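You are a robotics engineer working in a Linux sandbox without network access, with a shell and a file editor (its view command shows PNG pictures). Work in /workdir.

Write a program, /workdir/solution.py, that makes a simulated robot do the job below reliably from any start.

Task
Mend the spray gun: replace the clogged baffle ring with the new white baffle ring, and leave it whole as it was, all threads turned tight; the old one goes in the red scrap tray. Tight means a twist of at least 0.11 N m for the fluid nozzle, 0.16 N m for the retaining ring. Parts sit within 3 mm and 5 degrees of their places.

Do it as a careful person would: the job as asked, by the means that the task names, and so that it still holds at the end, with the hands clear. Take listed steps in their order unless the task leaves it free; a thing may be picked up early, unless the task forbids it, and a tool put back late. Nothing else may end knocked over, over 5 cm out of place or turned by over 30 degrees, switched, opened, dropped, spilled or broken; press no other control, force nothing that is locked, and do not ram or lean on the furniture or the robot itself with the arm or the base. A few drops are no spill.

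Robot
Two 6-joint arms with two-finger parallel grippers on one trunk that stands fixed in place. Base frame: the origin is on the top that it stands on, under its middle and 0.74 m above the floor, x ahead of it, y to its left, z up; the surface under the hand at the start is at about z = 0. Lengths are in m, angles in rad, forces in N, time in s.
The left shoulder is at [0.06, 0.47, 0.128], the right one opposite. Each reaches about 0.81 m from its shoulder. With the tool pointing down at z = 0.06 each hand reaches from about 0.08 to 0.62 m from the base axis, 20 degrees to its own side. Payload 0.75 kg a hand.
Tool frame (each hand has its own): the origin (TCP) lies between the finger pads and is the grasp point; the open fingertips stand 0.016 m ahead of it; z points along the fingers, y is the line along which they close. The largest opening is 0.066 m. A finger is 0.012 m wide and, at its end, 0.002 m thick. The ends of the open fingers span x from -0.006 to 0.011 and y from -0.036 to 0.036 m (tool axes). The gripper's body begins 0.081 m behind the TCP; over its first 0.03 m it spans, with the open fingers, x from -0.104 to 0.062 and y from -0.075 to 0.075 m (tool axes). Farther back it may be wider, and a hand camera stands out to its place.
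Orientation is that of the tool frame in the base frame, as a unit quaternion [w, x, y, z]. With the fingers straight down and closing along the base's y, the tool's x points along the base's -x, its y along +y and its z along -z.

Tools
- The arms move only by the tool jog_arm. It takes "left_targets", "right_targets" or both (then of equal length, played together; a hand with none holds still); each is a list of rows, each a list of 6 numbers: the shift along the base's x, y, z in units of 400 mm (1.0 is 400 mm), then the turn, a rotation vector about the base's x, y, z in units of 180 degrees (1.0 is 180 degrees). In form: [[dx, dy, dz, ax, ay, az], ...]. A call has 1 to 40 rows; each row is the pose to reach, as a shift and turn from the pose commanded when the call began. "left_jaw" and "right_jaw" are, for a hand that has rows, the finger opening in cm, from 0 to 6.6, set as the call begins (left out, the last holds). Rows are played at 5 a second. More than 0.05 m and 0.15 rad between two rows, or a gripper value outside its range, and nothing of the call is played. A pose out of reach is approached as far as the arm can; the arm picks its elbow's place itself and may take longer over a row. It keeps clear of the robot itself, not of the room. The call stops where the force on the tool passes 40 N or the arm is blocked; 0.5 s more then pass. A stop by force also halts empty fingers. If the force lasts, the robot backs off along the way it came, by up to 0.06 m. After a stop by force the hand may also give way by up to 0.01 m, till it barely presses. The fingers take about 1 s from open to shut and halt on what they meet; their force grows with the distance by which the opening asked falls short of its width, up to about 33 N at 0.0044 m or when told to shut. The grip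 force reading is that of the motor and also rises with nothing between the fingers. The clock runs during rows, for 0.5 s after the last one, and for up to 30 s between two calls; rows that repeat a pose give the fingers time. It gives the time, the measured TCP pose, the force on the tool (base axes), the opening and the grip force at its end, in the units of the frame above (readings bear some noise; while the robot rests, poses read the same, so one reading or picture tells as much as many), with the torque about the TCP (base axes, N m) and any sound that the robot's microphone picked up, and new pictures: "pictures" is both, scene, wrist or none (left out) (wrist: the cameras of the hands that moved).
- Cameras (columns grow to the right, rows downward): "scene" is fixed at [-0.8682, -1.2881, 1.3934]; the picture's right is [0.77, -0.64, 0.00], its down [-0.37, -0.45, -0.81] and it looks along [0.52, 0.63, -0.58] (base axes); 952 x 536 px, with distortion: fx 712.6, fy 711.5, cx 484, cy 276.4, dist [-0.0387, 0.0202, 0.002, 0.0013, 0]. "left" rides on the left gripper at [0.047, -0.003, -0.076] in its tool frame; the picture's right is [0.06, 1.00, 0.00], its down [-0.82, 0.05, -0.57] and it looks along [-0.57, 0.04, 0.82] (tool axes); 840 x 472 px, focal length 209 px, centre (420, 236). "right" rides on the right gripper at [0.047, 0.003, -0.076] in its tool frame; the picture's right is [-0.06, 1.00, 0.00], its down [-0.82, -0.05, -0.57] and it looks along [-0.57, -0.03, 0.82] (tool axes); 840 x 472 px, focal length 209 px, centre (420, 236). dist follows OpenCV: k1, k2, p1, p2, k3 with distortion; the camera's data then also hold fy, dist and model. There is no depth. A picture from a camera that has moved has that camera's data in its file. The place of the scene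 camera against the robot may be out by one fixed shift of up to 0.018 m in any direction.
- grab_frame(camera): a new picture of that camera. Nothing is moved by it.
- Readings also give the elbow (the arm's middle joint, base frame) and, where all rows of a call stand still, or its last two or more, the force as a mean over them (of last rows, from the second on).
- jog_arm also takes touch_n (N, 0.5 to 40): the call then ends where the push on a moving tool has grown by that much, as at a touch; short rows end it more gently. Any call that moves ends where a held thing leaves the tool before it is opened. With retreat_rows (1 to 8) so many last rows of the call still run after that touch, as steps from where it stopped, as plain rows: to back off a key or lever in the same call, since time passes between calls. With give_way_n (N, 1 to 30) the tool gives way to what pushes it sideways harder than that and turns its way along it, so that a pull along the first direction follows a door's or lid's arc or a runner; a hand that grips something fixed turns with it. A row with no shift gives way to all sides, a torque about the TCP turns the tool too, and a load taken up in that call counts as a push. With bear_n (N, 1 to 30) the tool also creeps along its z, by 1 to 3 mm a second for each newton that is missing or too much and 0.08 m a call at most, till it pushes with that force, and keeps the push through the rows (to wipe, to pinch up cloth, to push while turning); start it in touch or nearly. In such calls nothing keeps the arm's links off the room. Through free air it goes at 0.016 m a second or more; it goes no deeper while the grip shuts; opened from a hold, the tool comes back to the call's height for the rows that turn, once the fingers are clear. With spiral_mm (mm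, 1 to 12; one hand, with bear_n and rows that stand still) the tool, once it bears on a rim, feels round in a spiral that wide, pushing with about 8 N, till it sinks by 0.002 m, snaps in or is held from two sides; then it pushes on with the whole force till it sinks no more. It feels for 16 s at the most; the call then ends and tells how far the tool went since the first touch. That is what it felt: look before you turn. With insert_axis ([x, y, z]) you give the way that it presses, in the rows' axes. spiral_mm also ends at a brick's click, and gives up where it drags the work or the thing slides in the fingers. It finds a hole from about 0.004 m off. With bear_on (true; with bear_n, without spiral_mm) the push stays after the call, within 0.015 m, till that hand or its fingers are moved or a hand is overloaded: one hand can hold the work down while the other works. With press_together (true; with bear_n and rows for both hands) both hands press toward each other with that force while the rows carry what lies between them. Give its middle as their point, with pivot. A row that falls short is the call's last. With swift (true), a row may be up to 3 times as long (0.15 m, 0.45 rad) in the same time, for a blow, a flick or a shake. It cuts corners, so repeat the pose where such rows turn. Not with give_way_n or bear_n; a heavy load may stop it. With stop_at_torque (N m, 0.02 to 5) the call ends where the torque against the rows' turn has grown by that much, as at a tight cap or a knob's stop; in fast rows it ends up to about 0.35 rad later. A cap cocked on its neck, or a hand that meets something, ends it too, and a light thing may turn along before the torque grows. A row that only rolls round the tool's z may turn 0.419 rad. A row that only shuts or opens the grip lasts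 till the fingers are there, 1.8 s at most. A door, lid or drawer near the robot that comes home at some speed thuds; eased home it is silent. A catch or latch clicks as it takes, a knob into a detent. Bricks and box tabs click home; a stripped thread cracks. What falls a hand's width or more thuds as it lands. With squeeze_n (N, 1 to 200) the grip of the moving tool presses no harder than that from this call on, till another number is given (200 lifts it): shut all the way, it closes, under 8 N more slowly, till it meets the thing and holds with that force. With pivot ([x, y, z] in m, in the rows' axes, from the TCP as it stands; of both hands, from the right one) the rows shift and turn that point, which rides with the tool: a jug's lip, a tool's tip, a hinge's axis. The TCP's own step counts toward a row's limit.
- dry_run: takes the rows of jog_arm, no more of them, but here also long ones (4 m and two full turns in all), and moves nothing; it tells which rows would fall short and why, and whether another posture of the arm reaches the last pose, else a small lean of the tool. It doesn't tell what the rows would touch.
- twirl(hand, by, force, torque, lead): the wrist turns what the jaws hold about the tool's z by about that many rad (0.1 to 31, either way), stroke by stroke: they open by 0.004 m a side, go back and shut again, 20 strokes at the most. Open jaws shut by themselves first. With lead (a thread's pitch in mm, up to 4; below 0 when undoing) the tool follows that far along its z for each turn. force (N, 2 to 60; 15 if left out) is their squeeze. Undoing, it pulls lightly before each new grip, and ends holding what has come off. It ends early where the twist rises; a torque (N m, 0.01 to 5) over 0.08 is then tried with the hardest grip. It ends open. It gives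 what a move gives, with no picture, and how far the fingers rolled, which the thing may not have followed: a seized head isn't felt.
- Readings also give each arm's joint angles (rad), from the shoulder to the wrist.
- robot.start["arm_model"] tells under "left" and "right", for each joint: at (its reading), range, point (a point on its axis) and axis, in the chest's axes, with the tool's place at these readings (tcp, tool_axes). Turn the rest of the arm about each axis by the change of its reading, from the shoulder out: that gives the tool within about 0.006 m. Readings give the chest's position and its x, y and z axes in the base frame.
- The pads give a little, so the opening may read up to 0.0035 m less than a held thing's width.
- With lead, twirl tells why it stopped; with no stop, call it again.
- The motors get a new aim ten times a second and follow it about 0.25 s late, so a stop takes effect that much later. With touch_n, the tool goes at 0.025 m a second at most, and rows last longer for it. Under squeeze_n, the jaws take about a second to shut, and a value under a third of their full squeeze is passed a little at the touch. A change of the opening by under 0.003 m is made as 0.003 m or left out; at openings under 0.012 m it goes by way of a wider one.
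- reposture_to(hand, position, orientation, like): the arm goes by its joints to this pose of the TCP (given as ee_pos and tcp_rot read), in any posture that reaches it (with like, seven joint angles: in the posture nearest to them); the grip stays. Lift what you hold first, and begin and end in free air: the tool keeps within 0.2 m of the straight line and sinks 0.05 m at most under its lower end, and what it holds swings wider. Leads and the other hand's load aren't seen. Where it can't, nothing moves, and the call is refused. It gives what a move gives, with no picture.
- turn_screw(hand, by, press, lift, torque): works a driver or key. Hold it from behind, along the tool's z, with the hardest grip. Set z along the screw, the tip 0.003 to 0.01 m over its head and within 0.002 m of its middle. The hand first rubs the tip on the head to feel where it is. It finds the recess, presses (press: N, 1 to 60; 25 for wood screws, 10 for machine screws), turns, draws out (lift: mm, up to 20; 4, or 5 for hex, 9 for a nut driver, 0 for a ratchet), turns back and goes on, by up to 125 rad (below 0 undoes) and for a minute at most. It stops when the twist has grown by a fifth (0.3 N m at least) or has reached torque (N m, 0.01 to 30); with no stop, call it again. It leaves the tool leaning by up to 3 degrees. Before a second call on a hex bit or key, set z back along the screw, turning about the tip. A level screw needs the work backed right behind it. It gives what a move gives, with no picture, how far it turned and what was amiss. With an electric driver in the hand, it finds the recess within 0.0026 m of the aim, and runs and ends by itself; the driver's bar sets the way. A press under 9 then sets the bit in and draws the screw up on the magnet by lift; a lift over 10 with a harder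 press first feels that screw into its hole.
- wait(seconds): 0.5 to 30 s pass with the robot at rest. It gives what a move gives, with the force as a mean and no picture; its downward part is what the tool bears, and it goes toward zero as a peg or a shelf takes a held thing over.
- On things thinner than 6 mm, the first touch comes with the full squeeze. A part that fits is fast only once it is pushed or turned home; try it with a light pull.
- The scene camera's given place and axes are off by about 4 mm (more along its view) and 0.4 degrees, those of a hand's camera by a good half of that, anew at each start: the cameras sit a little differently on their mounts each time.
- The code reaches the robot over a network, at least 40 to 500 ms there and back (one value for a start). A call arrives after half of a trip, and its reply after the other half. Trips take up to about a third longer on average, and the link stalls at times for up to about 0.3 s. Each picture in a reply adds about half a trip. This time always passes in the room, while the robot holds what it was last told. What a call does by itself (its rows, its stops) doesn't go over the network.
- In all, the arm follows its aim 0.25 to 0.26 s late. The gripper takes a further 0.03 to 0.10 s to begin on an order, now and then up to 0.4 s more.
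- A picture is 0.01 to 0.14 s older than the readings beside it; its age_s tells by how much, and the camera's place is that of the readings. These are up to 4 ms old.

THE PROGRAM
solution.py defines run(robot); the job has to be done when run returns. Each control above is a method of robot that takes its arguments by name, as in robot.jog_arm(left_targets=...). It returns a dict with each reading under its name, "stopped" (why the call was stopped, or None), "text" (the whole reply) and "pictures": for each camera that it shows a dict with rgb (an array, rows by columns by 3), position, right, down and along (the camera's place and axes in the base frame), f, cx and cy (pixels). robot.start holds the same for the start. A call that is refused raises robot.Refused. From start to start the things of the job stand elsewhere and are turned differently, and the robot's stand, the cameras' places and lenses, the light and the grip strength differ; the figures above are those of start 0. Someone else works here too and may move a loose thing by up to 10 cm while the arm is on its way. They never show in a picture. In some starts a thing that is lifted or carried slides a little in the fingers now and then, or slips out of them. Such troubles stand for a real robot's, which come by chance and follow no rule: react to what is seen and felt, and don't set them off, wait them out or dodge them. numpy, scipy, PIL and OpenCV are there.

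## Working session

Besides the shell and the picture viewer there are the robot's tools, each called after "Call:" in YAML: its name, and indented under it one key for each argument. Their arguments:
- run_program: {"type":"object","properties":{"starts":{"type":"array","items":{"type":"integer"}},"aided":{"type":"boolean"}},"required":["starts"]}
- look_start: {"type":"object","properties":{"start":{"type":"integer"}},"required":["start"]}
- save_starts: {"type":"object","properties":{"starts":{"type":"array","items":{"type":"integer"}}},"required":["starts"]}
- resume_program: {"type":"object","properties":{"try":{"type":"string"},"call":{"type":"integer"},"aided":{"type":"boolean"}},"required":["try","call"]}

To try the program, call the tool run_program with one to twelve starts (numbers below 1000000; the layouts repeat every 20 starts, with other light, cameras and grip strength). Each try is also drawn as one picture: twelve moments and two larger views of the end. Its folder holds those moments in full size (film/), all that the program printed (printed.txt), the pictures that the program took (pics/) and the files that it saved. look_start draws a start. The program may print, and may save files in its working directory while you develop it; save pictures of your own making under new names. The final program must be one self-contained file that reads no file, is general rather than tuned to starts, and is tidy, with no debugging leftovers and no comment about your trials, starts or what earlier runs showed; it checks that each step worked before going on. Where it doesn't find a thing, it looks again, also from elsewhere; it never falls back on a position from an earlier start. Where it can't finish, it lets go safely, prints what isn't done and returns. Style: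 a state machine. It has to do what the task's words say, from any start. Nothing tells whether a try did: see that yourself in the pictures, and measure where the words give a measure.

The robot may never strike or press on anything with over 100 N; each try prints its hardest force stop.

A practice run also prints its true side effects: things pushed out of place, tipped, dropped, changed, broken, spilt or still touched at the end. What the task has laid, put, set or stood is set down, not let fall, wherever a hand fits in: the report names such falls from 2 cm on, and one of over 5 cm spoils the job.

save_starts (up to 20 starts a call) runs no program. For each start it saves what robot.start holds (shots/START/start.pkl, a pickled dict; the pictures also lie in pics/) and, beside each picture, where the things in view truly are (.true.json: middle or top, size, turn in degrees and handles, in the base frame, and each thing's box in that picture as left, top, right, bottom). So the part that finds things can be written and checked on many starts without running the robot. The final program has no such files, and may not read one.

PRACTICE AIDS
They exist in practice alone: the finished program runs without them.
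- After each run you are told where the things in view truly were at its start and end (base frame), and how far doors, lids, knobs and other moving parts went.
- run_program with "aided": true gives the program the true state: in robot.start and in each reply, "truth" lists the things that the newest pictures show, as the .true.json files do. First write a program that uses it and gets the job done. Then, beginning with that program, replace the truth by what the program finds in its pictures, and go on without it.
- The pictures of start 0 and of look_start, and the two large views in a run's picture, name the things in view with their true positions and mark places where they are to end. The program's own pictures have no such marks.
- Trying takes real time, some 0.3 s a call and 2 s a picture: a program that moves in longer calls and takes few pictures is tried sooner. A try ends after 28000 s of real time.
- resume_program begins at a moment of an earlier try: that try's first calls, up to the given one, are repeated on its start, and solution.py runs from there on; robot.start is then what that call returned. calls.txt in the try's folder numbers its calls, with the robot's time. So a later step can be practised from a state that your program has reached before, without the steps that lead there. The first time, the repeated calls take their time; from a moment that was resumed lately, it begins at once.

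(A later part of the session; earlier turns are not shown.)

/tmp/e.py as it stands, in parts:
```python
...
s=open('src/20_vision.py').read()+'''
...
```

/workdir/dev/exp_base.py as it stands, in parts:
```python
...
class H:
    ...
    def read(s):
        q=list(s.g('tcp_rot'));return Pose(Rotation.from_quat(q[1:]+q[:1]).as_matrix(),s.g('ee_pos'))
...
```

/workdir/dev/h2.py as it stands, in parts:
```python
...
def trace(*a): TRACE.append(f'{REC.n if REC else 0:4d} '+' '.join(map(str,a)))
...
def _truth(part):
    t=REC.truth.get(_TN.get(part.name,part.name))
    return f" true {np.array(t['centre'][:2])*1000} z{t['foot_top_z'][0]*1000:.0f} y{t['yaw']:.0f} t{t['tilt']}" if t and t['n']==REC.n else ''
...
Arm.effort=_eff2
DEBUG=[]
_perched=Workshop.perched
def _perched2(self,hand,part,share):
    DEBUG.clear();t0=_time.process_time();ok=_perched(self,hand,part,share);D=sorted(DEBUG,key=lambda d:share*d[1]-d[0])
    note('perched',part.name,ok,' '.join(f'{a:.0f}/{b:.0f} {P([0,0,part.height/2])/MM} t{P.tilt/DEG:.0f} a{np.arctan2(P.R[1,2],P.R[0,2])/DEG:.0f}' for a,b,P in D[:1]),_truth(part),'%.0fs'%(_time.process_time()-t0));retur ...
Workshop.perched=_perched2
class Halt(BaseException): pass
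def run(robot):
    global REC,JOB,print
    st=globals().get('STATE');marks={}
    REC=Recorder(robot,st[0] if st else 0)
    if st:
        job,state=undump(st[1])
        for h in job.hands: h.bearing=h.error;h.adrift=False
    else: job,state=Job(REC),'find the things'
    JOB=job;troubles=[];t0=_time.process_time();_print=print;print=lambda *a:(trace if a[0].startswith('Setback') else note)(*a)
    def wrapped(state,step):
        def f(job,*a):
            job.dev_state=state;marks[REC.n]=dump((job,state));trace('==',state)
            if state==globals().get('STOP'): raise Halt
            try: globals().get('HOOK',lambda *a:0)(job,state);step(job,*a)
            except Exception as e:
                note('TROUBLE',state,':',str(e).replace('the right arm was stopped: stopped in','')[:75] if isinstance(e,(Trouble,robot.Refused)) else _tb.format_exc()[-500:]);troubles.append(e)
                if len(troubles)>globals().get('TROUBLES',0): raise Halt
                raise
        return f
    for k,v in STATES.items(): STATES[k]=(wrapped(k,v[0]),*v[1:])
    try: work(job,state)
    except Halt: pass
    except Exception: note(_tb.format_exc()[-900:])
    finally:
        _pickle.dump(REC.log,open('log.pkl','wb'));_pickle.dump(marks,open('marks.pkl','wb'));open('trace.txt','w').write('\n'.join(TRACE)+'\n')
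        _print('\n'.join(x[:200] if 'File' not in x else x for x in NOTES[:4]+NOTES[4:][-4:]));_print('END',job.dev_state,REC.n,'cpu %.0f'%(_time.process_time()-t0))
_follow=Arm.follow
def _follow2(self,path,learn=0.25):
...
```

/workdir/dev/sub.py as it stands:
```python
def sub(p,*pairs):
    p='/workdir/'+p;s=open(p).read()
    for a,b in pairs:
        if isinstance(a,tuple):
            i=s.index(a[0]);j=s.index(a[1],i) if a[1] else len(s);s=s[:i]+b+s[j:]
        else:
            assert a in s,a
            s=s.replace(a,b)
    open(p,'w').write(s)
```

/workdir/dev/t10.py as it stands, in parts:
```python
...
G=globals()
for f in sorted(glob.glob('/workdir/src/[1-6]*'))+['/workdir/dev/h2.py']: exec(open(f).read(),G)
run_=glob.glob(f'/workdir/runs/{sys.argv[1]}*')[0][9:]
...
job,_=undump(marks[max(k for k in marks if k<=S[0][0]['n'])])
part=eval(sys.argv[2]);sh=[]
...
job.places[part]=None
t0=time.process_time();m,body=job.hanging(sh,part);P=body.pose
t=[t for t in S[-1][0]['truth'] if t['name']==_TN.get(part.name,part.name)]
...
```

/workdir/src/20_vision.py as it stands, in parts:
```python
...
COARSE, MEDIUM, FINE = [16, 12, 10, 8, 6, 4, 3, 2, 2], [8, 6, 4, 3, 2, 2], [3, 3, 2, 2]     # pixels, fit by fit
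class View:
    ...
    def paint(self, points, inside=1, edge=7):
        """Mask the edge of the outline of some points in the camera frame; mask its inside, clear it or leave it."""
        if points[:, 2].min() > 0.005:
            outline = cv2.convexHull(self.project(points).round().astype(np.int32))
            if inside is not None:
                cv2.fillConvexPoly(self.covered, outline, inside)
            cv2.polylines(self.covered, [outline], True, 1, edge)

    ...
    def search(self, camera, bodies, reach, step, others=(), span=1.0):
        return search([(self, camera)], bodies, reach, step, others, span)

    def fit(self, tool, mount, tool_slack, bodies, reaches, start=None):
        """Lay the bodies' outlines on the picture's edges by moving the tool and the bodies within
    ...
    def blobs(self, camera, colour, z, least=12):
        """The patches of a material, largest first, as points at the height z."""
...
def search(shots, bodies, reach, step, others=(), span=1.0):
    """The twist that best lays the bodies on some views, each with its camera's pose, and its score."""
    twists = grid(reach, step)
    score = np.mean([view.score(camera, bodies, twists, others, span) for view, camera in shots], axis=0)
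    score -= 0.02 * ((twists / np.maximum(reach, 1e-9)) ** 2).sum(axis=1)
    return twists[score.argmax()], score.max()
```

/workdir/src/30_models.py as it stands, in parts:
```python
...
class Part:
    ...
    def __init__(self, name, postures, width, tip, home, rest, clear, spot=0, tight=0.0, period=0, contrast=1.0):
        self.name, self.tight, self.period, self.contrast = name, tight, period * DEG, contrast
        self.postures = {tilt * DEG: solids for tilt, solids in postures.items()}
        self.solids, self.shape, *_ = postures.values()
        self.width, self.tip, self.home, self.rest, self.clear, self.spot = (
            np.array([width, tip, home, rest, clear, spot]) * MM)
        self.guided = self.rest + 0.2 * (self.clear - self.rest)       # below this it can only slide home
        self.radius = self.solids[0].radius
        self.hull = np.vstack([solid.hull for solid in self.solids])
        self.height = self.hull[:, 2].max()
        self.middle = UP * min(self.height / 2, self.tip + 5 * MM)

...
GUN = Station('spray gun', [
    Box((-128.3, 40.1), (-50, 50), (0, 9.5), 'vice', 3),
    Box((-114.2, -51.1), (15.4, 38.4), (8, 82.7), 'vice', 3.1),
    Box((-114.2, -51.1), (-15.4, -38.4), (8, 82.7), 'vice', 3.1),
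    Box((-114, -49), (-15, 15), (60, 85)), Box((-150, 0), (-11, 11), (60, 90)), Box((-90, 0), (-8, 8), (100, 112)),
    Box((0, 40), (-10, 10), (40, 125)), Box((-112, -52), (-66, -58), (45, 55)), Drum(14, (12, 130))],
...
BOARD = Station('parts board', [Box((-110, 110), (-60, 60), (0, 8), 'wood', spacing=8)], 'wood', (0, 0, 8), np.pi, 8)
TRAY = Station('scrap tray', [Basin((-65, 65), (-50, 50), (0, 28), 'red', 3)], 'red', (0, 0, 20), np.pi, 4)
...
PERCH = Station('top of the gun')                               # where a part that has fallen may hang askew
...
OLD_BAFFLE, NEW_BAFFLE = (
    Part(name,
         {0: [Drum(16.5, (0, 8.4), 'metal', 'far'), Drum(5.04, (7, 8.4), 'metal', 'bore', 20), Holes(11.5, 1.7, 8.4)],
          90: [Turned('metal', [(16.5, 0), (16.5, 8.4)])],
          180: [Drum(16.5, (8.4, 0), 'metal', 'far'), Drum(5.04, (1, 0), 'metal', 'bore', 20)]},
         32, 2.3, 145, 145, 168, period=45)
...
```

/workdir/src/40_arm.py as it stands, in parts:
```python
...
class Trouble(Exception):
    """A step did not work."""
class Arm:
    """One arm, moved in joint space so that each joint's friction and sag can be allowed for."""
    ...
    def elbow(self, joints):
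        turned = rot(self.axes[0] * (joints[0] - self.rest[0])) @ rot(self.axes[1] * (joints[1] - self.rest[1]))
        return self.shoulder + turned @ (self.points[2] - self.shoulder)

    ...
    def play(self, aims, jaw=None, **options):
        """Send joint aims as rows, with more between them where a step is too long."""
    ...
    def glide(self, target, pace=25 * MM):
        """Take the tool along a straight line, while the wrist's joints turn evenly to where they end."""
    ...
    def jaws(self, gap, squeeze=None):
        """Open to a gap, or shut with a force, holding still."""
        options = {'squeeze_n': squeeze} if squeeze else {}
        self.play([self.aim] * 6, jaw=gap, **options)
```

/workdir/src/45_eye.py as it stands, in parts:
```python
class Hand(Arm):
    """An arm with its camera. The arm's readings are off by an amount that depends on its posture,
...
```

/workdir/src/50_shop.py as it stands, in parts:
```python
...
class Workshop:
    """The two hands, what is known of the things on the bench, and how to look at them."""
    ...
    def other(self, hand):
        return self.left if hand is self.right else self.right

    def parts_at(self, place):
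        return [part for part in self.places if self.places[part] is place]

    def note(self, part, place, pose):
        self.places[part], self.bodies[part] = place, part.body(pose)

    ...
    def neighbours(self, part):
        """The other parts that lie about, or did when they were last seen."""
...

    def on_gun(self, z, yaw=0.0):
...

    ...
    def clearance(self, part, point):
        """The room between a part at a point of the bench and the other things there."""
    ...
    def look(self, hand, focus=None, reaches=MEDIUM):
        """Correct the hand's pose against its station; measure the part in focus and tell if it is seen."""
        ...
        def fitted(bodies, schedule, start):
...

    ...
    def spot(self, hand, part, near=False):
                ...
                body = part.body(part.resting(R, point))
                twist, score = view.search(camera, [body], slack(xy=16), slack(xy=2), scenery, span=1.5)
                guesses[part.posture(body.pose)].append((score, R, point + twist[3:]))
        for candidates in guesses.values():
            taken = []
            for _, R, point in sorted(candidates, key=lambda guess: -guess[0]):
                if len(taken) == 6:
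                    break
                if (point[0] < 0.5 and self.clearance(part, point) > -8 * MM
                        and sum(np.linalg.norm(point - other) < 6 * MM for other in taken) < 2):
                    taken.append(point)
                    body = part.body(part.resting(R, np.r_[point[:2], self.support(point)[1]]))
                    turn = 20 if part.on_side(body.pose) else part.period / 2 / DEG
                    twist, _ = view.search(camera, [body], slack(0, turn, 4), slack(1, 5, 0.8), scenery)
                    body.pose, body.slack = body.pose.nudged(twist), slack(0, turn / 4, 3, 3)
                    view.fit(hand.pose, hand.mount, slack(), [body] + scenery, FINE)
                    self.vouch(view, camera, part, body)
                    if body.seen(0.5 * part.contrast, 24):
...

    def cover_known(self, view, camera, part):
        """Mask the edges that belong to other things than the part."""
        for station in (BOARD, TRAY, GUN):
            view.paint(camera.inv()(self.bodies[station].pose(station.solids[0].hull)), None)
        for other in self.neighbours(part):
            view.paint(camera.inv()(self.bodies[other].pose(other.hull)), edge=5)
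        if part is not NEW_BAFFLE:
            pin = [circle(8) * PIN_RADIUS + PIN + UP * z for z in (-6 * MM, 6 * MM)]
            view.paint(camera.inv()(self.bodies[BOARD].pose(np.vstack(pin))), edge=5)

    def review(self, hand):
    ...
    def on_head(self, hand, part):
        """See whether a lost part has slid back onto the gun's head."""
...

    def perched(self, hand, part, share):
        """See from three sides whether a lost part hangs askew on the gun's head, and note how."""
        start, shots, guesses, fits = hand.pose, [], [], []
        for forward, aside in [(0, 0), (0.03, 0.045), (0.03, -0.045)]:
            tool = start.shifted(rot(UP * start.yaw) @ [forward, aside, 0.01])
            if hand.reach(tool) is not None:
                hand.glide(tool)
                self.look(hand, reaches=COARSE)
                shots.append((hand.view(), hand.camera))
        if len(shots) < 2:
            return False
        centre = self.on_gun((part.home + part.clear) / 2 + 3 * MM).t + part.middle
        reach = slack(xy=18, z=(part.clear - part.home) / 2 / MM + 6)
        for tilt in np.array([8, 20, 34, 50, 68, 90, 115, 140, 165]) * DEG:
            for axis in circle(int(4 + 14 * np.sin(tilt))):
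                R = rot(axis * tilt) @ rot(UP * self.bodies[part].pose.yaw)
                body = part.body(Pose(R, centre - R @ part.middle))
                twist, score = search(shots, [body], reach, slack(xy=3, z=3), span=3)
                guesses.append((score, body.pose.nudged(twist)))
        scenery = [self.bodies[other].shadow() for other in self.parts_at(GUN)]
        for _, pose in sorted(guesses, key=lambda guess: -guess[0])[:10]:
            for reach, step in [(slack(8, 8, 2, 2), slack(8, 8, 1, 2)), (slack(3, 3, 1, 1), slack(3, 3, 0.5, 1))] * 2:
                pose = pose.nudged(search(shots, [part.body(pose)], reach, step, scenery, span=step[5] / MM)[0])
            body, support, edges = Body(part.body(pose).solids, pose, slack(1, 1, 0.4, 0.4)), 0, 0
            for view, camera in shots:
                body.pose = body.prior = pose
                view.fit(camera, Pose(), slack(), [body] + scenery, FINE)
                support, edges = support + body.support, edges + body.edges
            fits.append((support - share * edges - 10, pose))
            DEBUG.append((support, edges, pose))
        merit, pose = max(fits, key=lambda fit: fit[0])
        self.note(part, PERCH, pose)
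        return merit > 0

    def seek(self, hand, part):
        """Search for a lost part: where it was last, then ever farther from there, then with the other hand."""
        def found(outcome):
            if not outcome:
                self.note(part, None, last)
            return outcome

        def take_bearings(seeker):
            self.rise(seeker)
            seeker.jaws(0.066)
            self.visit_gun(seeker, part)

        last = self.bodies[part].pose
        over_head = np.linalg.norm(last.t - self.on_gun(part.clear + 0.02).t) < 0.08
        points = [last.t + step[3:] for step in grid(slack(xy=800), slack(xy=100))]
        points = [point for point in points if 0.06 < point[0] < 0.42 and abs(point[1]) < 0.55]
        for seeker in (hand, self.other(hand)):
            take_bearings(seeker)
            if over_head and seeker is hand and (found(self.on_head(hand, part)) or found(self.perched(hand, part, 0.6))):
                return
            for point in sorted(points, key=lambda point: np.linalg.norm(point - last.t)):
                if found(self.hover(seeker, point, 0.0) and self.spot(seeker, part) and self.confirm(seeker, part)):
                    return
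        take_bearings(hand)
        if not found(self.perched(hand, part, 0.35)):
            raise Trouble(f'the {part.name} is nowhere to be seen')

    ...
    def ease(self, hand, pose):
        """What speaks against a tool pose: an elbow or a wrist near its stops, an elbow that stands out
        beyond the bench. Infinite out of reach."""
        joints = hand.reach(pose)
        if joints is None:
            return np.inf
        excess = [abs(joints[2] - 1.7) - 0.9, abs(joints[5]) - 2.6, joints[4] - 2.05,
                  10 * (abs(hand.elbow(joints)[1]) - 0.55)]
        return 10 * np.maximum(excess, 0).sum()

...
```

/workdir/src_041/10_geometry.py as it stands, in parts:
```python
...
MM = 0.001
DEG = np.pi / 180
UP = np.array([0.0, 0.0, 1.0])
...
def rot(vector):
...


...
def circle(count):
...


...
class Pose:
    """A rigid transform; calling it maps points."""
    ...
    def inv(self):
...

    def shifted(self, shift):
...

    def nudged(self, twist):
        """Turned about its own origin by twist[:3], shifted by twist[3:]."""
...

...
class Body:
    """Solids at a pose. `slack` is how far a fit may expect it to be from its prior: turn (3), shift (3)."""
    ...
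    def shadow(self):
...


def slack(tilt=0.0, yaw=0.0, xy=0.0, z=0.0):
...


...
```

View /workdir/v/a.png

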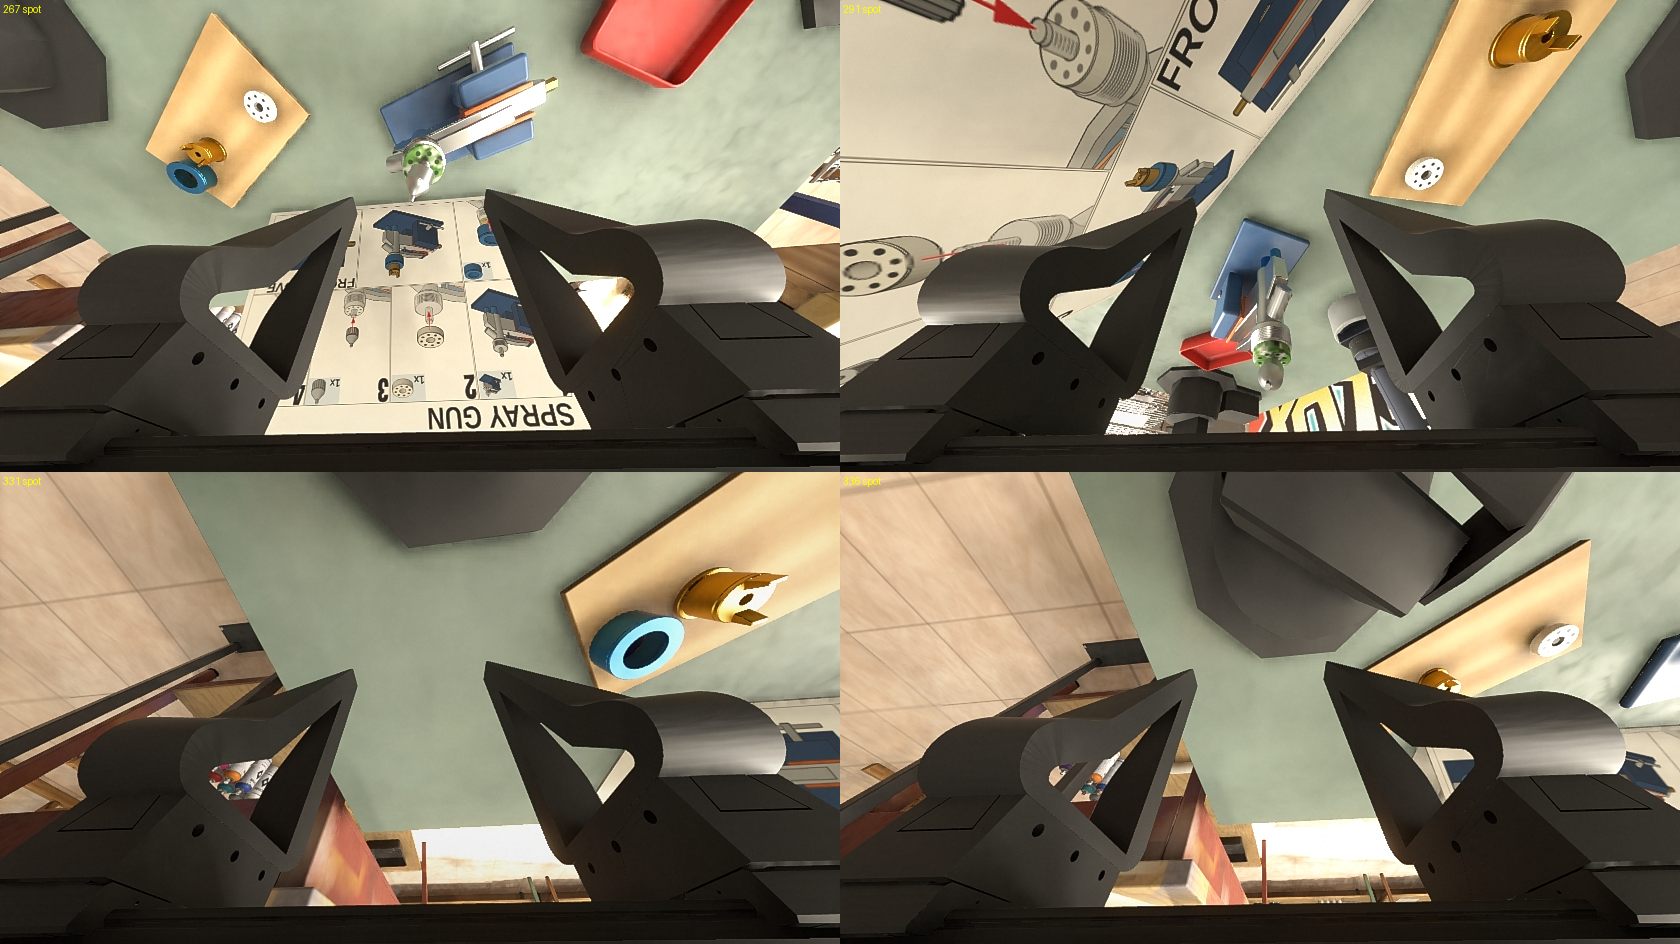

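```bash
cd /workdir && python3 - <<'E'
import sys;sys.path.insert(0,'dev')
from sub import sub
sub('src/30_models.py',
("        self.solids, self.shape, *_ = postures.values()\n",
 "        self.solids, self.shape, *_ = postures.values()\n        self.figure = postures[max(tilt for tilt in postures if tilt < 180)]      # its full outline from any side\n"))
sub('src/50_shop.py',
(("    def perched(self","    def seek("),
'''    def perched(self, hand, part, share):
        """See from several sides whether a lost part hangs askew on the gun's head, and note how."""
        start, shots = hand.pose, []
        for forward, aside in [(0, 0), (0.03, 0.045), (0.03, -0.045), (-0.02, 0.045), (-0.02, -0.045)]:
            tool = start.shifted(rot(UP * start.yaw) @ [forward, aside, 0.01])
            if len(shots) < 3 and self.ease(hand, tool) < 5:
                hand.glide(tool)
                self.look(hand, reaches=COARSE)
                shots.append((hand.view(), hand.camera))
        body = max(self.hangings(shots, part), key=lambda body: body.support - share * body.edges)
        self.places[part], self.bodies[part] = PERCH, body
        return len(shots) > 1 and body.support > share * body.edges + 10

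    def hangings(self, shots, part):
        """The likeliest ways in which some views show a part on the gun's head, with their support in all."""
        def at(pose):
            return Body(part.solids if pose.tilt < 25 * DEG else part.figure, pose, slack(1, 1, 0.4, 0.4))

        centre, guesses = self.on_gun((part.home + part.clear) / 2 + 3 * MM).t + part.middle, []
        reach = slack(xy=18, z=(part.clear - part.home) / 2 / MM + 6)
        for tilt in np.array([8, 20, 34, 50, 68, 90, 115, 140, 165]) * DEG:
            for axis in circle(int(4 + 14 * np.sin(tilt))):
                R = rot(axis * tilt) @ rot(UP * self.bodies[part].pose.yaw)
                pose = Pose(R, centre - R @ part.middle)
                twist, score = search(shots, [at(pose)], reach, slack(xy=3, z=3), span=3)
                guesses.append((score, pose.nudged(twist)))
        scenery = [self.bodies[other].shadow() for other in self.parts_at(GUN)]
        for _, pose in sorted(guesses, key=lambda guess: -guess[0])[:10]:
            for reach, step in [(slack(8, 8, 2, 2), slack(8, 8, 1, 2)), (slack(3, 3, 1, 1), slack(3, 3, 0.5, 1))] * 2:
                pose = pose.nudged(search(shots, [at(pose)], reach, step, scenery, span=step[5] / MM)[0])
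            body = Body(at(pose).solids, pose)
            for view, camera in shots:
                view.fit(camera, Pose(), slack(), [fitted := at(pose)] + scenery, FINE)
                body.support, body.edges = body.support + fitted.support, body.edges + fitted.edges
            yield body

'''),
("""                if (point[0] < 0.5 and self.clearance(part, point) > -8 * MM
                        and sum(np.linalg.norm(point - other) < 6 * MM for other in taken) < 2):""",
"""                if self.plausible(part, point) and sum(np.linalg.norm(point - other) < 6 * MM for other in taken) < 2:"""),
("    def cover_known(self",
'''    def plausible(self, part, point):
        """Whether a part can have come to lie at a point of the bench. Only scrap gets near the tray's walls."""
        by_tray = (abs(self.bodies[TRAY].pose.inv()(point)) < TRAY.solids[0].high + 8 * MM)[:2].all()
        return (0 < point[0] < 0.5 and abs(point[1]) < 0.6 and self.clearance(part, point) > -8 * MM
                and (part is OLD_BAFFLE or not by_tray))

    def cover_known(self'''),
("""        for other in self.neighbours(part):
            view.paint(camera.inv()(self.bodies[other].pose(other.hull)), edge=5)
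""","""        for other in self.neighbours(part):
            view.paint(camera.inv()(self.bodies[other].pose(other.hull)), edge=5)
        for patch in view.blobs(camera, 'paper', 0, 3000):
            if np.median(patch[:, 0]) > 0.35:
                view.paint(camera.inv()(patch))
"""),
('''an elbow or a wrist near its stops, an elbow that stands out
        beyond the bench.''','''an elbow or a wrist near its stops, or standing out
        toward the end of the bench.'''),
("""                  10 * (abs(hand.elbow(joints)[1]) - 0.55)]""","""                  10 * (abs(hand.elbow(joints)[1]) - 0.55), 10 * (abs(pose(UP * -0.12)[1]) - 0.41)]"""),
("            if over_head and seeker is hand and (found(self.on_head(hand, part)) or found(self.perched(hand, part, 0.6))):\n                return\n",
 "            if over_head and seeker is hand and found(self.on_head(hand, part) or self.perched(hand, part, 0.6)):\n                return\n"))
sub('dev/h2.py',(("DEBUG=[]","Workshop.perched=_perched2"),'''_perched=Workshop.perched
def _perched2(self,hand,part,share):
    t0=_time.process_time();ok=_perched(self,hand,part,share);b=self.bodies[part];P=b.pose
    note('perched',part.name,ok,f'{b.support:.0f}/{b.edges:.0f} {P([0,0,part.height/2])/MM} t{P.tilt/DEG:.0f} a{np.arctan2(P.R[1,2],P.R[0,2])/DEG:.0f}',_truth(part),'%.0fs'%(_time.process_time()-t0));return ok
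'''))
sub('dev/t10.py',("m,body=job.hanging(sh,part);","B=sorted(job.hangings(sh,part),key=lambda b:.6*b.edges-b.support);body=B[0];m=[f'{b.support:.0f}/{b.edges:.0f} t{b.pose.tilt/DEG:.0f}' for b in B[:4]];"))
E
python3 dev/t10.py 044_start1021 NOZZLE 258 261
```

```text
['59/81 t38', '57/78 t33', '60/85 t45', '46/76 t39'] [  8.5  -5.9 169.7] 37.94140864289033 -34.17929408474724 4.007141584 [{'name': 'fluid nozzle', 'centre': [0.231, -0.013, 0.171], 'size': [0.02, 0.02, 0.027], 'yaw': 12.0, 'tilt': 46, 'foot_top_z': [0.152, 0.19], 'n': 261, 'w': 139961730715952}]
```

View /workdir/v/a.png

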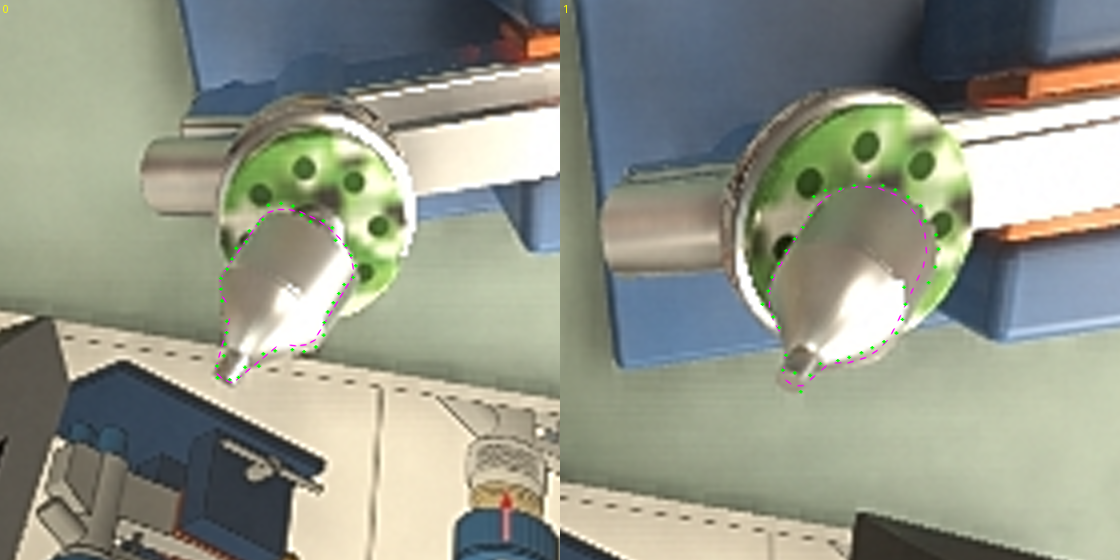

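```bash
cd /workdir && python3 - <<'E'
import sys;sys.path.insert(0,'dev')
from sub import sub
sub('src/50_shop.py',
("[forward, aside, 0.01])\n            if len(shots) < 3 and self.ease(hand, tool) < 5:","[forward, aside, abs(aside) / 2])\n            if not shots or len(shots) < 3 and self.ease(hand, tool) < 5:"))
E
dev/b.sh 043_start1021 251 'TROUBLES=4;STOP="scrap the old baffle"'
```

```text
(no output)
```

Call:
resume_program:
  try: "runs/043_start1021"
  call: 251
  aided: true

```text
start 1021: the program ran to its end; ended at 1101 s after 200 calls; force stops 0; side effects: none; picture: runs/045_start1021/film.png
truly, at the start (base frame, m): spray gun vice middle [0.201, 0.043, 0.083], turned -73.0 degrees; white baffle ring middle [0.169, -0.203, 0.019], turned -58.0 degrees; brass air cap middle [0.223, -0.007, 0.173], turned -73.0 degrees; fluid nozzle middle [0.223, -0.007, 0.167], turned -73.0 degrees; retaining ring middle [0.223, -0.007, 0.149], turned -73.0 degrees; red scrap tray inside top [0.134, 0.256, 0.004], turned -113.0 degrees; spray gun leaflet middle [0.419, -0.069, 0.133], turned -91.0 degrees; gun parts board middle [0.192, -0.277, 0.011], turned -58.0 degrees; red scrap tray middle [0.134, 0.256, 0.014], turned -113.0 degrees
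truly, at the end (base frame, m): spray gun vice middle [0.2, 0.043, 0.083], turned -74.0 degrees; white baffle ring middle [0.169, -0.203, 0.019], turned -58.0 degrees; brass air cap middle [0.211, -0.304, 0.027], turned 18.0 degrees; fluid nozzle middle [0.183, -0.261, 0.022], turned 163.0 degrees; retaining ring middle [0.241, -0.347, 0.02], turned 176.0 degrees; clogged baffle ring middle [0.223, -0.007, 0.15], turned -74.0 degrees; gun parts board middle [0.192, -0.277, 0.011], turned -58.0 degrees; spray gun leaflet middle [0.419, -0.069, 0.133], turned -91.0 degrees; red scrap tray middle [0.134, 0.256, 0.014], turned -113.0 degrees
truly, parts that move: first print browser page turns from -55 (shut) to 55 (open) degrees: -44 at the start, -44 to -44 on the way, -44 at the end
 265 perched fluid nozzle False 38/48 [229.9 -13.9 172.7] t38 a-34  true [231. -13.] z152 y12 t46 6s
 413 perched fluid nozzle True 84/104 [230.5 -14.  169.7] t38 a-34  true [231. -13.] z152 y12 t46 8s
END scrap the old baffle 451 cpu 188
```

```bash
cd /workdir && cat >> dev/h2.py <<'E'
# deliberate drops, to exercise the recovery
DROPS={};_follow3=Arm.follow;_hold=Hand.hold
def _hold2(self,part,pose):
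    _hold(self,part,pose);p=globals().get('DROP',0);self.drop=None
    if 'rng' not in DROPS: DROPS['rng']=np.random.default_rng(int(abs(JOB.bodies[GUN].pose.t[0])*1e9))
    if p and JOB.dev_state not in DROPS:
        DROPS[JOB.dev_state]=1;r=DROPS['rng']
        if r.random()<p: self.drop=r.uniform(.025,.09) if self.station is GUN and r.random()<.5 else r.uniform(.08,.42 if self.station is BOARD else .25)
Hand.hold=_hold2
def _follow4(self,path,learn=0.25):
    if self.held and getattr(self,'drop',None):
        P=np.array([self.read.t]+[self.forward(q)[0].t for q in path]);s=np.cumsum(np.linalg.norm(np.diff(P,axis=0),axis=1))
        if s[-1]>self.drop:
            i=int(np.searchsorted(s,self.drop));self.drop=None
            if i>1: _follow3(self,path[:i-1],learn)
            self.play([q+self.sag for q in path[max(i-1,0):i+2]],jaw=self.part.width+8*MM);self.jaws(0)
            note('DROP',self.part.name,self.pose.t/MM);self.aim,self.command,self.adrift=self.joints,self.read,True
            raise Trouble('dropped')
        self.drop-=s[-1]
    _follow3(self,path,learn)
Arm.follow=_follow4
E
python3 - <<'E'
import sys;sys.path.insert(0,'dev')
from sub import sub
sub('dev/h2.py',("""_print('\\n'.join(x[:200] if 'File' not in x else x for x in NOTES[:4]+NOTES[4:][-4:]));""","""_print('\\n'.join(x[:130] if 'File' not in x else x for x in (NOTES[-2:] if globals().get('DROP') else NOTES[:3]+NOTES[3:][-3:])));"""))
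sub('src/50_shop.py',("body.support > share * body.edges + 10","body.support > share * body.edges + 6"))
E
cat > dev/dr.py <<'E'
# dr.py RUN... : drops, slips and troubles, in short
import sys,glob,re
for r in sorted(sum([glob.glob(f'/workdir/runs/{p}*/trace.txt') for p in sys.argv[1:]],[])):
    print('#',r.split('/')[-2]);sp=[]
    for l in open(r):
        l=re.sub(r'\s+',' ',l).replace('[ ','[')
        if ' spot ' in l: sp.append('T' if ' True ' in l else '.');last=l
        elif re.search('DROP|TROUBLE|perched|Not done|mended|SLIPPED',l) and 'dropped' not in l:
            if sp: print('     spots',''.join(sp),re.sub(r' rel.*','',last)[:110]);sp=[]
            print(' ',l[:170])
E
dev/b.sh 'TROUBLES=14;DROP=0.4'
```

```text
(no output)
```

Call:
run_program:
  starts: [2000,2002,2005,2007,2008,2010,2016,2019]
  aided: true

```text
start 2000: the program ran to its end; ended at 1480 s after 927 calls; force stops 0; side effects: none; picture: runs/046_start2000/film.png
truly, at the start (base frame, m): spray gun vice middle [0.284, -0.025, 0.083], turned -116.0 degrees; white baffle ring middle [0.305, -0.216, 0.019], turned -106.0 degrees; brass air cap middle [0.266, -0.078, 0.173], turned -116.0 degrees; fluid nozzle middle [0.266, -0.078, 0.167], turned -116.0 degrees; retaining ring middle [0.266, -0.078, 0.149], turned -116.0 degrees; red scrap tray inside top [0.231, 0.232, 0.004], turned -95.0 degrees; red scrap tray middle [0.231, 0.232, 0.014], turned -95.0 degrees; gun parts board middle [0.266, -0.283, 0.011], turned -106.0 degrees; spray gun leaflet middle [0.531, -0.085, 0.133], turned -92.0 degrees
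truly, at the end (base frame, m): spray gun vice middle [0.283, -0.025, 0.083], turned -116.0 degrees; white baffle ring middle [0.265, -0.078, 0.149], turned -116.0 degrees; brass air cap middle [0.265, -0.077, 0.172], turned 63.0 degrees; retaining ring middle [0.248, -0.359, 0.02], turned 49.0 degrees; clogged baffle ring middle [0.23, 0.233, 0.009], turned -86.0 degrees; red scrap tray inside top [0.231, 0.232, 0.004], turned -95.0 degrees; gun parts board middle [0.266, -0.283, 0.011], turned -106.0 degrees; red scrap tray middle [0.231, 0.232, 0.014], turned -95.0 degrees
truly, parts that move: first print browser page turns from -55 (shut) to 55 (open) degrees: -44 at the start, -44 to -44 on the way, -44 at the end
 891 TROUBLE fit the ring : the parts board is not where it was
 927 Not done: fit the ring, align the cap, tighten the ring, check the cap, check the tray, clear the hands
END fit the ring 927 cpu 78

start 2002: the program ran to its end; ended at 1728 s after 1216 calls; force stops 0; side effects: none; picture: runs/046_start2002/film.png
truly, at the start (base frame, m): spray gun vice middle [0.15, -0.024, 0.083], turned -106.0 degrees; white baffle ring middle [0.266, -0.195, 0.019], turned -92.0 degrees; brass air cap middle [0.142, -0.079, 0.173], turned -106.0 degrees; retaining ring middle [0.142, -0.079, 0.149], turned -106.0 degrees; red scrap tray inside top [0.276, 0.223, 0.004], turned -129.0 degrees; spray gun leaflet middle [0.492, -0.142, 0.133], turned -103.0 degrees; red scrap tray middle [0.276, 0.223, 0.014], turned -129.0 degrees; gun parts board middle [0.243, -0.269, 0.011], turned -92.0 degrees
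truly, at the end (base frame, m): spray gun vice middle [0.15, -0.025, 0.083], turned -106.0 degrees; brass air cap middle [0.142, -0.079, 0.172], turned 1.0 degrees; retaining ring middle [0.141, -0.079, 0.149], turned -61.0 degrees; clogged baffle ring middle [0.276, 0.223, 0.009], turned 58.0 degrees; red scrap tray inside top [0.276, 0.223, 0.004], turned -129.0 degrees; gun parts board middle [0.242, -0.27, 0.011], turned -92.0 degrees; red scrap tray middle [0.276, 0.223, 0.014], turned -129.0 degrees; first print browser page middle [0.312, -0.742, 0.553], turned to -44.0 degrees (shut -55.0, open 55.0); spray gun leaflet middle [0.492, -0.142, 0.133], turned -103.0 degrees
truly, parts that move: first print browser page turns from -55 (shut) to 55 (open) degrees: -44 at the start, -44 to -44 on the way, -44 at the end
1129 TROUBLE align the cap : the air cap does not stay straight
1216 The spray gun is mended.
END clear the hands 1216 cpu 86

start 2005: the program ran to its end; ended at 1497 s after 1052 calls; force stops 0; side effects: none; picture: runs/046_start2005/film.png
truly, at the start (base frame, m): spray gun vice middle [0.175, 0.022, 0.083], turned -115.0 degrees; white baffle ring middle [0.316, -0.168, 0.019], turned -87.0 degrees; brass air cap middle [0.158, -0.031, 0.173], turned -115.0 degrees; retaining ring middle [0.158, -0.031, 0.149], turned -115.0 degrees; red scrap tray inside top [0.27, 0.254, 0.004], turned -110.0 degrees; gun parts board middle [0.301, -0.244, 0.011], turned -87.0 degrees; red scrap tray middle [0.27, 0.254, 0.014], turned -110.0 degrees; spray gun leaflet middle [0.584, 0.062, 0.133], turned -92.0 degrees
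truly, at the end (base frame, m): spray gun vice middle [0.173, 0.021, 0.083], turned -114.0 degrees; brass air cap middle [0.157, -0.032, 0.172], turned 66.0 degrees; retaining ring middle [0.157, -0.032, 0.149], turned -56.0 degrees; clogged baffle ring middle [0.271, 0.253, 0.009], turned -99.0 degrees; red scrap tray inside top [0.27, 0.254, 0.004], turned -110.0 degrees; red scrap tray middle [0.27, 0.254, 0.014], turned -110.0 degrees; gun parts board middle [0.301, -0.245, 0.011], turned -86.0 degrees; first print browser page middle [0.363, -0.692, 0.553], turned to -44.0 degrees (shut -55.0, open 55.0); second print browser page middle [0.346, -0.757, 0.553], turned to -36.0 degrees (shut -55.0, open 55.0)
truly, parts that move: first print browser page turns from -55 (shut) to 55 (open) degrees: -44 at the start, -44 to -44 on the way, -44 at the end; second print browser page turns from -55 (shut) to 55 (open) degrees: -36 at the start, -36 to -36 on the way, -36 at the end
 672 TROUBLE fit the cap : dropped
1052 The spray gun is mended.
END clear the hands 1052 cpu 62

start 2007: the program ran to its end; ended at 1609 s after 1071 calls; force stops 0; side effects: none; picture: runs/046_start2007/film.png
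truly, at the start (base frame, m): spray gun vice middle [0.175, -0.03, 0.083], turned -126.0 degrees; white baffle ring middle [0.25, -0.2, 0.019], turned -87.0 degrees; brass air cap middle [0.148, -0.079, 0.173], turned -126.0 degrees; retaining ring middle [0.148, -0.079, 0.149], turned -126.0 degrees; red scrap tray inside top [0.172, 0.266, 0.004], turned -116.0 degrees; spray gun leaflet middle [0.458, -0.135, 0.133], turned -86.0 degrees; gun parts board middle [0.233, -0.276, 0.011], turned -87.0 degrees; red scrap tray middle [0.172, 0.266, 0.014], turned -116.0 degrees
truly, at the end (base frame, m): spray gun vice middle [0.174, -0.03, 0.083], turned -126.0 degrees; brass air cap middle [0.148, -0.078, 0.172], turned -126.0 degrees; retaining ring middle [0.148, -0.078, 0.149], turned -72.0 degrees; clogged baffle ring middle [0.172, 0.265, 0.009], turned 99.0 degrees; red scrap tray inside top [0.172, 0.266, 0.004], turned -116.0 degrees; gun parts board middle [0.233, -0.276, 0.011], turned -87.0 degrees; red scrap tray middle [0.172, 0.266, 0.014], turned -116.0 degrees; spray gun leaflet middle [0.458, -0.135, 0.133], turned -86.0 degrees
truly, parts that move: first print browser page turns from -55 (shut) to 55 (open) degrees: -44 at the start, -44 to -44 on the way, -44 at the end
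 907 TROUBLE tighten the ring : the right hand does not get around the retaining ring
1071 The spray gun is mended.
END clear the hands 1071 cpu 53

start 2008: the program ran to its end; ended at 1255 s after 659 calls; force stops 0; side effects: none; picture: runs/046_start2008/film.png
truly, at the start (base frame, m): spray gun vice middle [0.234, -0.01, 0.083], turned -106.0 degrees; white baffle ring middle [0.236, -0.205, 0.019], turned -74.0 degrees; brass air cap middle [0.226, -0.065, 0.173], turned -106.0 degrees; fluid nozzle middle [0.226, -0.065, 0.167], turned -106.0 degrees; retaining ring middle [0.226, -0.065, 0.149], turned -106.0 degrees; red scrap tray inside top [0.224, 0.24, 0.004], turned -82.0 degrees; spray gun leaflet middle [0.461, -0.146, 0.133], turned -96.0 degrees; gun parts board middle [0.237, -0.282, 0.011], turned -74.0 degrees; red scrap tray middle [0.224, 0.24, 0.014], turned -82.0 degrees
truly, at the end (base frame, m): spray gun vice middle [0.234, -0.01, 0.083], turned -106.0 degrees; white baffle ring middle [0.226, -0.065, 0.15], turned 163.0 degrees; brass air cap middle [0.222, -0.454, 0.015], turned -64.0 degrees; fluid nozzle middle [0.226, -0.065, 0.172], turned 94.0 degrees; retaining ring middle [0.27, -0.49, 0.012], turned 128.0 degrees; clogged baffle ring middle [0.225, 0.24, 0.009], turned -74.0 degrees; red scrap tray inside top [0.224, 0.241, 0.004], turned -82.0 degrees; red scrap tray middle [0.224, 0.241, 0.014], turned -82.0 degrees; gun parts board middle [0.306, -0.146, 0.018], turned -96.0 degrees; spray gun leaflet middle [0.463, -0.146, 0.133], turned -96.0 degrees; first print browser page middle [0.262, -0.742, 0.553], turned to -44.0 degrees (shut -55.0, open 55.0)
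truly, parts that move: first print browser page turns from -55 (shut) to 55 (open) degrees: -44 at the start, -44 to -44 on the way, -44 at the end
 653 TROUBLE fit the nozzle :  row 14 (right hand): the held thing left the tool; the commanded pose is n
 659 Not done: fit the nozzle, tighten the nozzle, fit the cap, fit the ring, align the cap, tighten the ring, check the cap, chec
END fit the nozzle 659 cpu 88

start 2010: the program ran to its end; ended at 1865 s after 938 calls; force stops 0; side effects: none; picture: runs/046_start2010/film.png
truly, at the start (base frame, m): spray gun vice middle [0.248, -0.093, 0.083], turned -106.0 degrees; white baffle ring middle [0.22, -0.262, 0.019], turned -73.0 degrees; brass air cap middle [0.239, -0.148, 0.173], turned -106.0 degrees; retaining ring middle [0.239, -0.148, 0.149], turned -106.0 degrees; red scrap tray inside top [0.261, 0.216, 0.004], turned -70.0 degrees; gun parts board middle [0.222, -0.339, 0.011], turned -73.0 degrees; spray gun leaflet middle [0.46, -0.124, 0.133], turned -87.0 degrees; red scrap tray middle [0.261, 0.216, 0.014], turned -70.0 degrees
truly, at the end (base frame, m): spray gun vice middle [0.248, -0.093, 0.083], turned -106.0 degrees; white baffle ring middle [0.233, -0.205, 0.009], turned -91.0 degrees; brass air cap middle [0.22, -0.375, 0.027], turned -166.0 degrees; fluid nozzle middle [0.203, -0.335, 0.016], turned -96.0 degrees; retaining ring middle [0.248, -0.417, 0.02], turned -163.0 degrees; clogged baffle ring middle [0.256, 0.21, 0.009], turned -47.0 degrees; red scrap tray inside top [0.261, 0.216, 0.004], turned -70.0 degrees; gun parts board middle [0.222, -0.339, 0.011], turned -73.0 degrees; red scrap tray middle [0.261, 0.216, 0.014], turned -70.0 degrees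; spray gun leaflet middle [0.46, -0.124, 0.133], turned -87.0 degrees
 932 TROUBLE fit the new baffle : the white baffle ring is not where it was
 938 Not done: fit the new baffle, align the new baffle, fit the nozzle, tighten the nozzle, fit the cap, fit the ring, align the 
END fit the new baffle 938 cpu 311

start 2016: the program ran to its end; ended at 596 s after 304 calls; force stops 0; side effects: none; picture: runs/046_start2016/film.png
truly, at the start (base frame, m): spray gun vice middle [0.307, -0.001, 0.083], turned -106.0 degrees; white baffle ring middle [0.355, -0.195, 0.019], turned -106.0 degrees; brass air cap middle [0.298, -0.056, 0.173], turned -106.0 degrees; fluid nozzle middle [0.298, -0.056, 0.167], turned -106.0 degrees; retaining ring middle [0.298, -0.056, 0.149], turned -106.0 degrees; red scrap tray inside top [0.299, 0.284, 0.004], turned -95.0 degrees; gun parts board middle [0.314, -0.262, 0.011], turned -106.0 degrees; red scrap tray middle [0.299, 0.284, 0.014], turned -95.0 degrees; spray gun leaflet middle [0.539, -0.115, 0.133], turned -93.0 degrees
truly, at the end (base frame, m): spray gun vice middle [0.307, -0.001, 0.083], turned -106.0 degrees; white baffle ring middle [0.356, -0.197, 0.019], turned -108.0 degrees; brass air cap middle [0.393, -0.036, 0.015], turned 13.0 degrees; fluid nozzle middle [0.299, -0.056, 0.167], turned -106.0 degrees; retaining ring middle [0.289, -0.339, 0.02], turned -7.0 degrees; clogged baffle ring middle [0.299, -0.056, 0.15], turned -106.0 degrees; red scrap tray inside top [0.299, 0.284, 0.004], turned -95.0 degrees; red scrap tray middle [0.299, 0.284, 0.014], turned -95.0 degrees; gun parts board middle [0.315, -0.262, 0.011], turned -107.0 degrees; first print browser page middle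 [0.362, -0.742, 0.553], turned to -44.0 degrees (shut -55.0, open 55.0)
truly, parts that move: first print browser page turns from -55 (shut) to 55 (open) degrees: -44 at the start, -44 to -44 on the way, -44 at the end
 299 TROUBLE take off the cap : there is no way to take the air cap
 304 Not done: take off the cap, unscrew the nozzle, take off the nozzle, scrap the old baffle, fit the new baffle, align the new 
END take off the cap 304 cpu 48

start 2019: the program ran to its end; ended at 1108 s after 631 calls; force stops 0; side effects: none; picture: runs/046_start2019/film.png
truly, at the start (base frame, m): spray gun vice middle [0.224, -0.038, 0.083], turned -68.0 degrees; white baffle ring middle [0.32, -0.214, 0.019], turned -93.0 degrees; brass air cap middle [0.25, -0.086, 0.173], turned -68.0 degrees; fluid nozzle middle [0.25, -0.086, 0.167], turned -68.0 degrees; retaining ring middle [0.25, -0.086, 0.149], turned -68.0 degrees; red scrap tray inside top [0.226, 0.234, 0.004], turned -107.0 degrees; gun parts board middle [0.296, -0.288, 0.011], turned -93.0 degrees; spray gun leaflet middle [0.463, 0.064, 0.133], turned -80.0 degrees; red scrap tray middle [0.226, 0.234, 0.014], turned -107.0 degrees
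truly, at the end (base frame, m): spray gun vice middle [0.224, -0.037, 0.083], turned -68.0 degrees; white baffle ring middle [0.292, -0.134, 0.005], turned 107.0 degrees; brass air cap middle [0.278, -0.321, 0.027], turned 6.0 degrees; fluid nozzle middle [0.298, -0.267, 0.022], turned 77.0 degrees; retaining ring middle [0.292, -0.368, 0.02], turned 11.0 degrees; clogged baffle ring middle [0.226, 0.235, 0.009], turned -172.0 degrees; red scrap tray inside top [0.226, 0.234, 0.004], turned -107.0 degrees; gun parts board middle [0.296, -0.288, 0.011], turned -93.0 degrees; red scrap tray middle [0.226, 0.234, 0.014], turned -107.0 degrees; first print browser page middle [0.312, -0.742, 0.553], turned to -44.0 degrees (shut -55.0, open 55.0)
truly, parts that move: first print browser page turns from -55 (shut) to 55 (open) degrees: -44 at the start, -44 to -44 on the way, -44 at the end
 624 TROUBLE fit the new baffle :  row 1 (right hand): the held thing left the tool; the commanded pose is no
 631 Not done: fit the new baffle, align the new baffle, fit the nozzle, tighten the nozzle, fit the cap, fit the ring, align the 
END fit the new baffle 631 cpu 112
```

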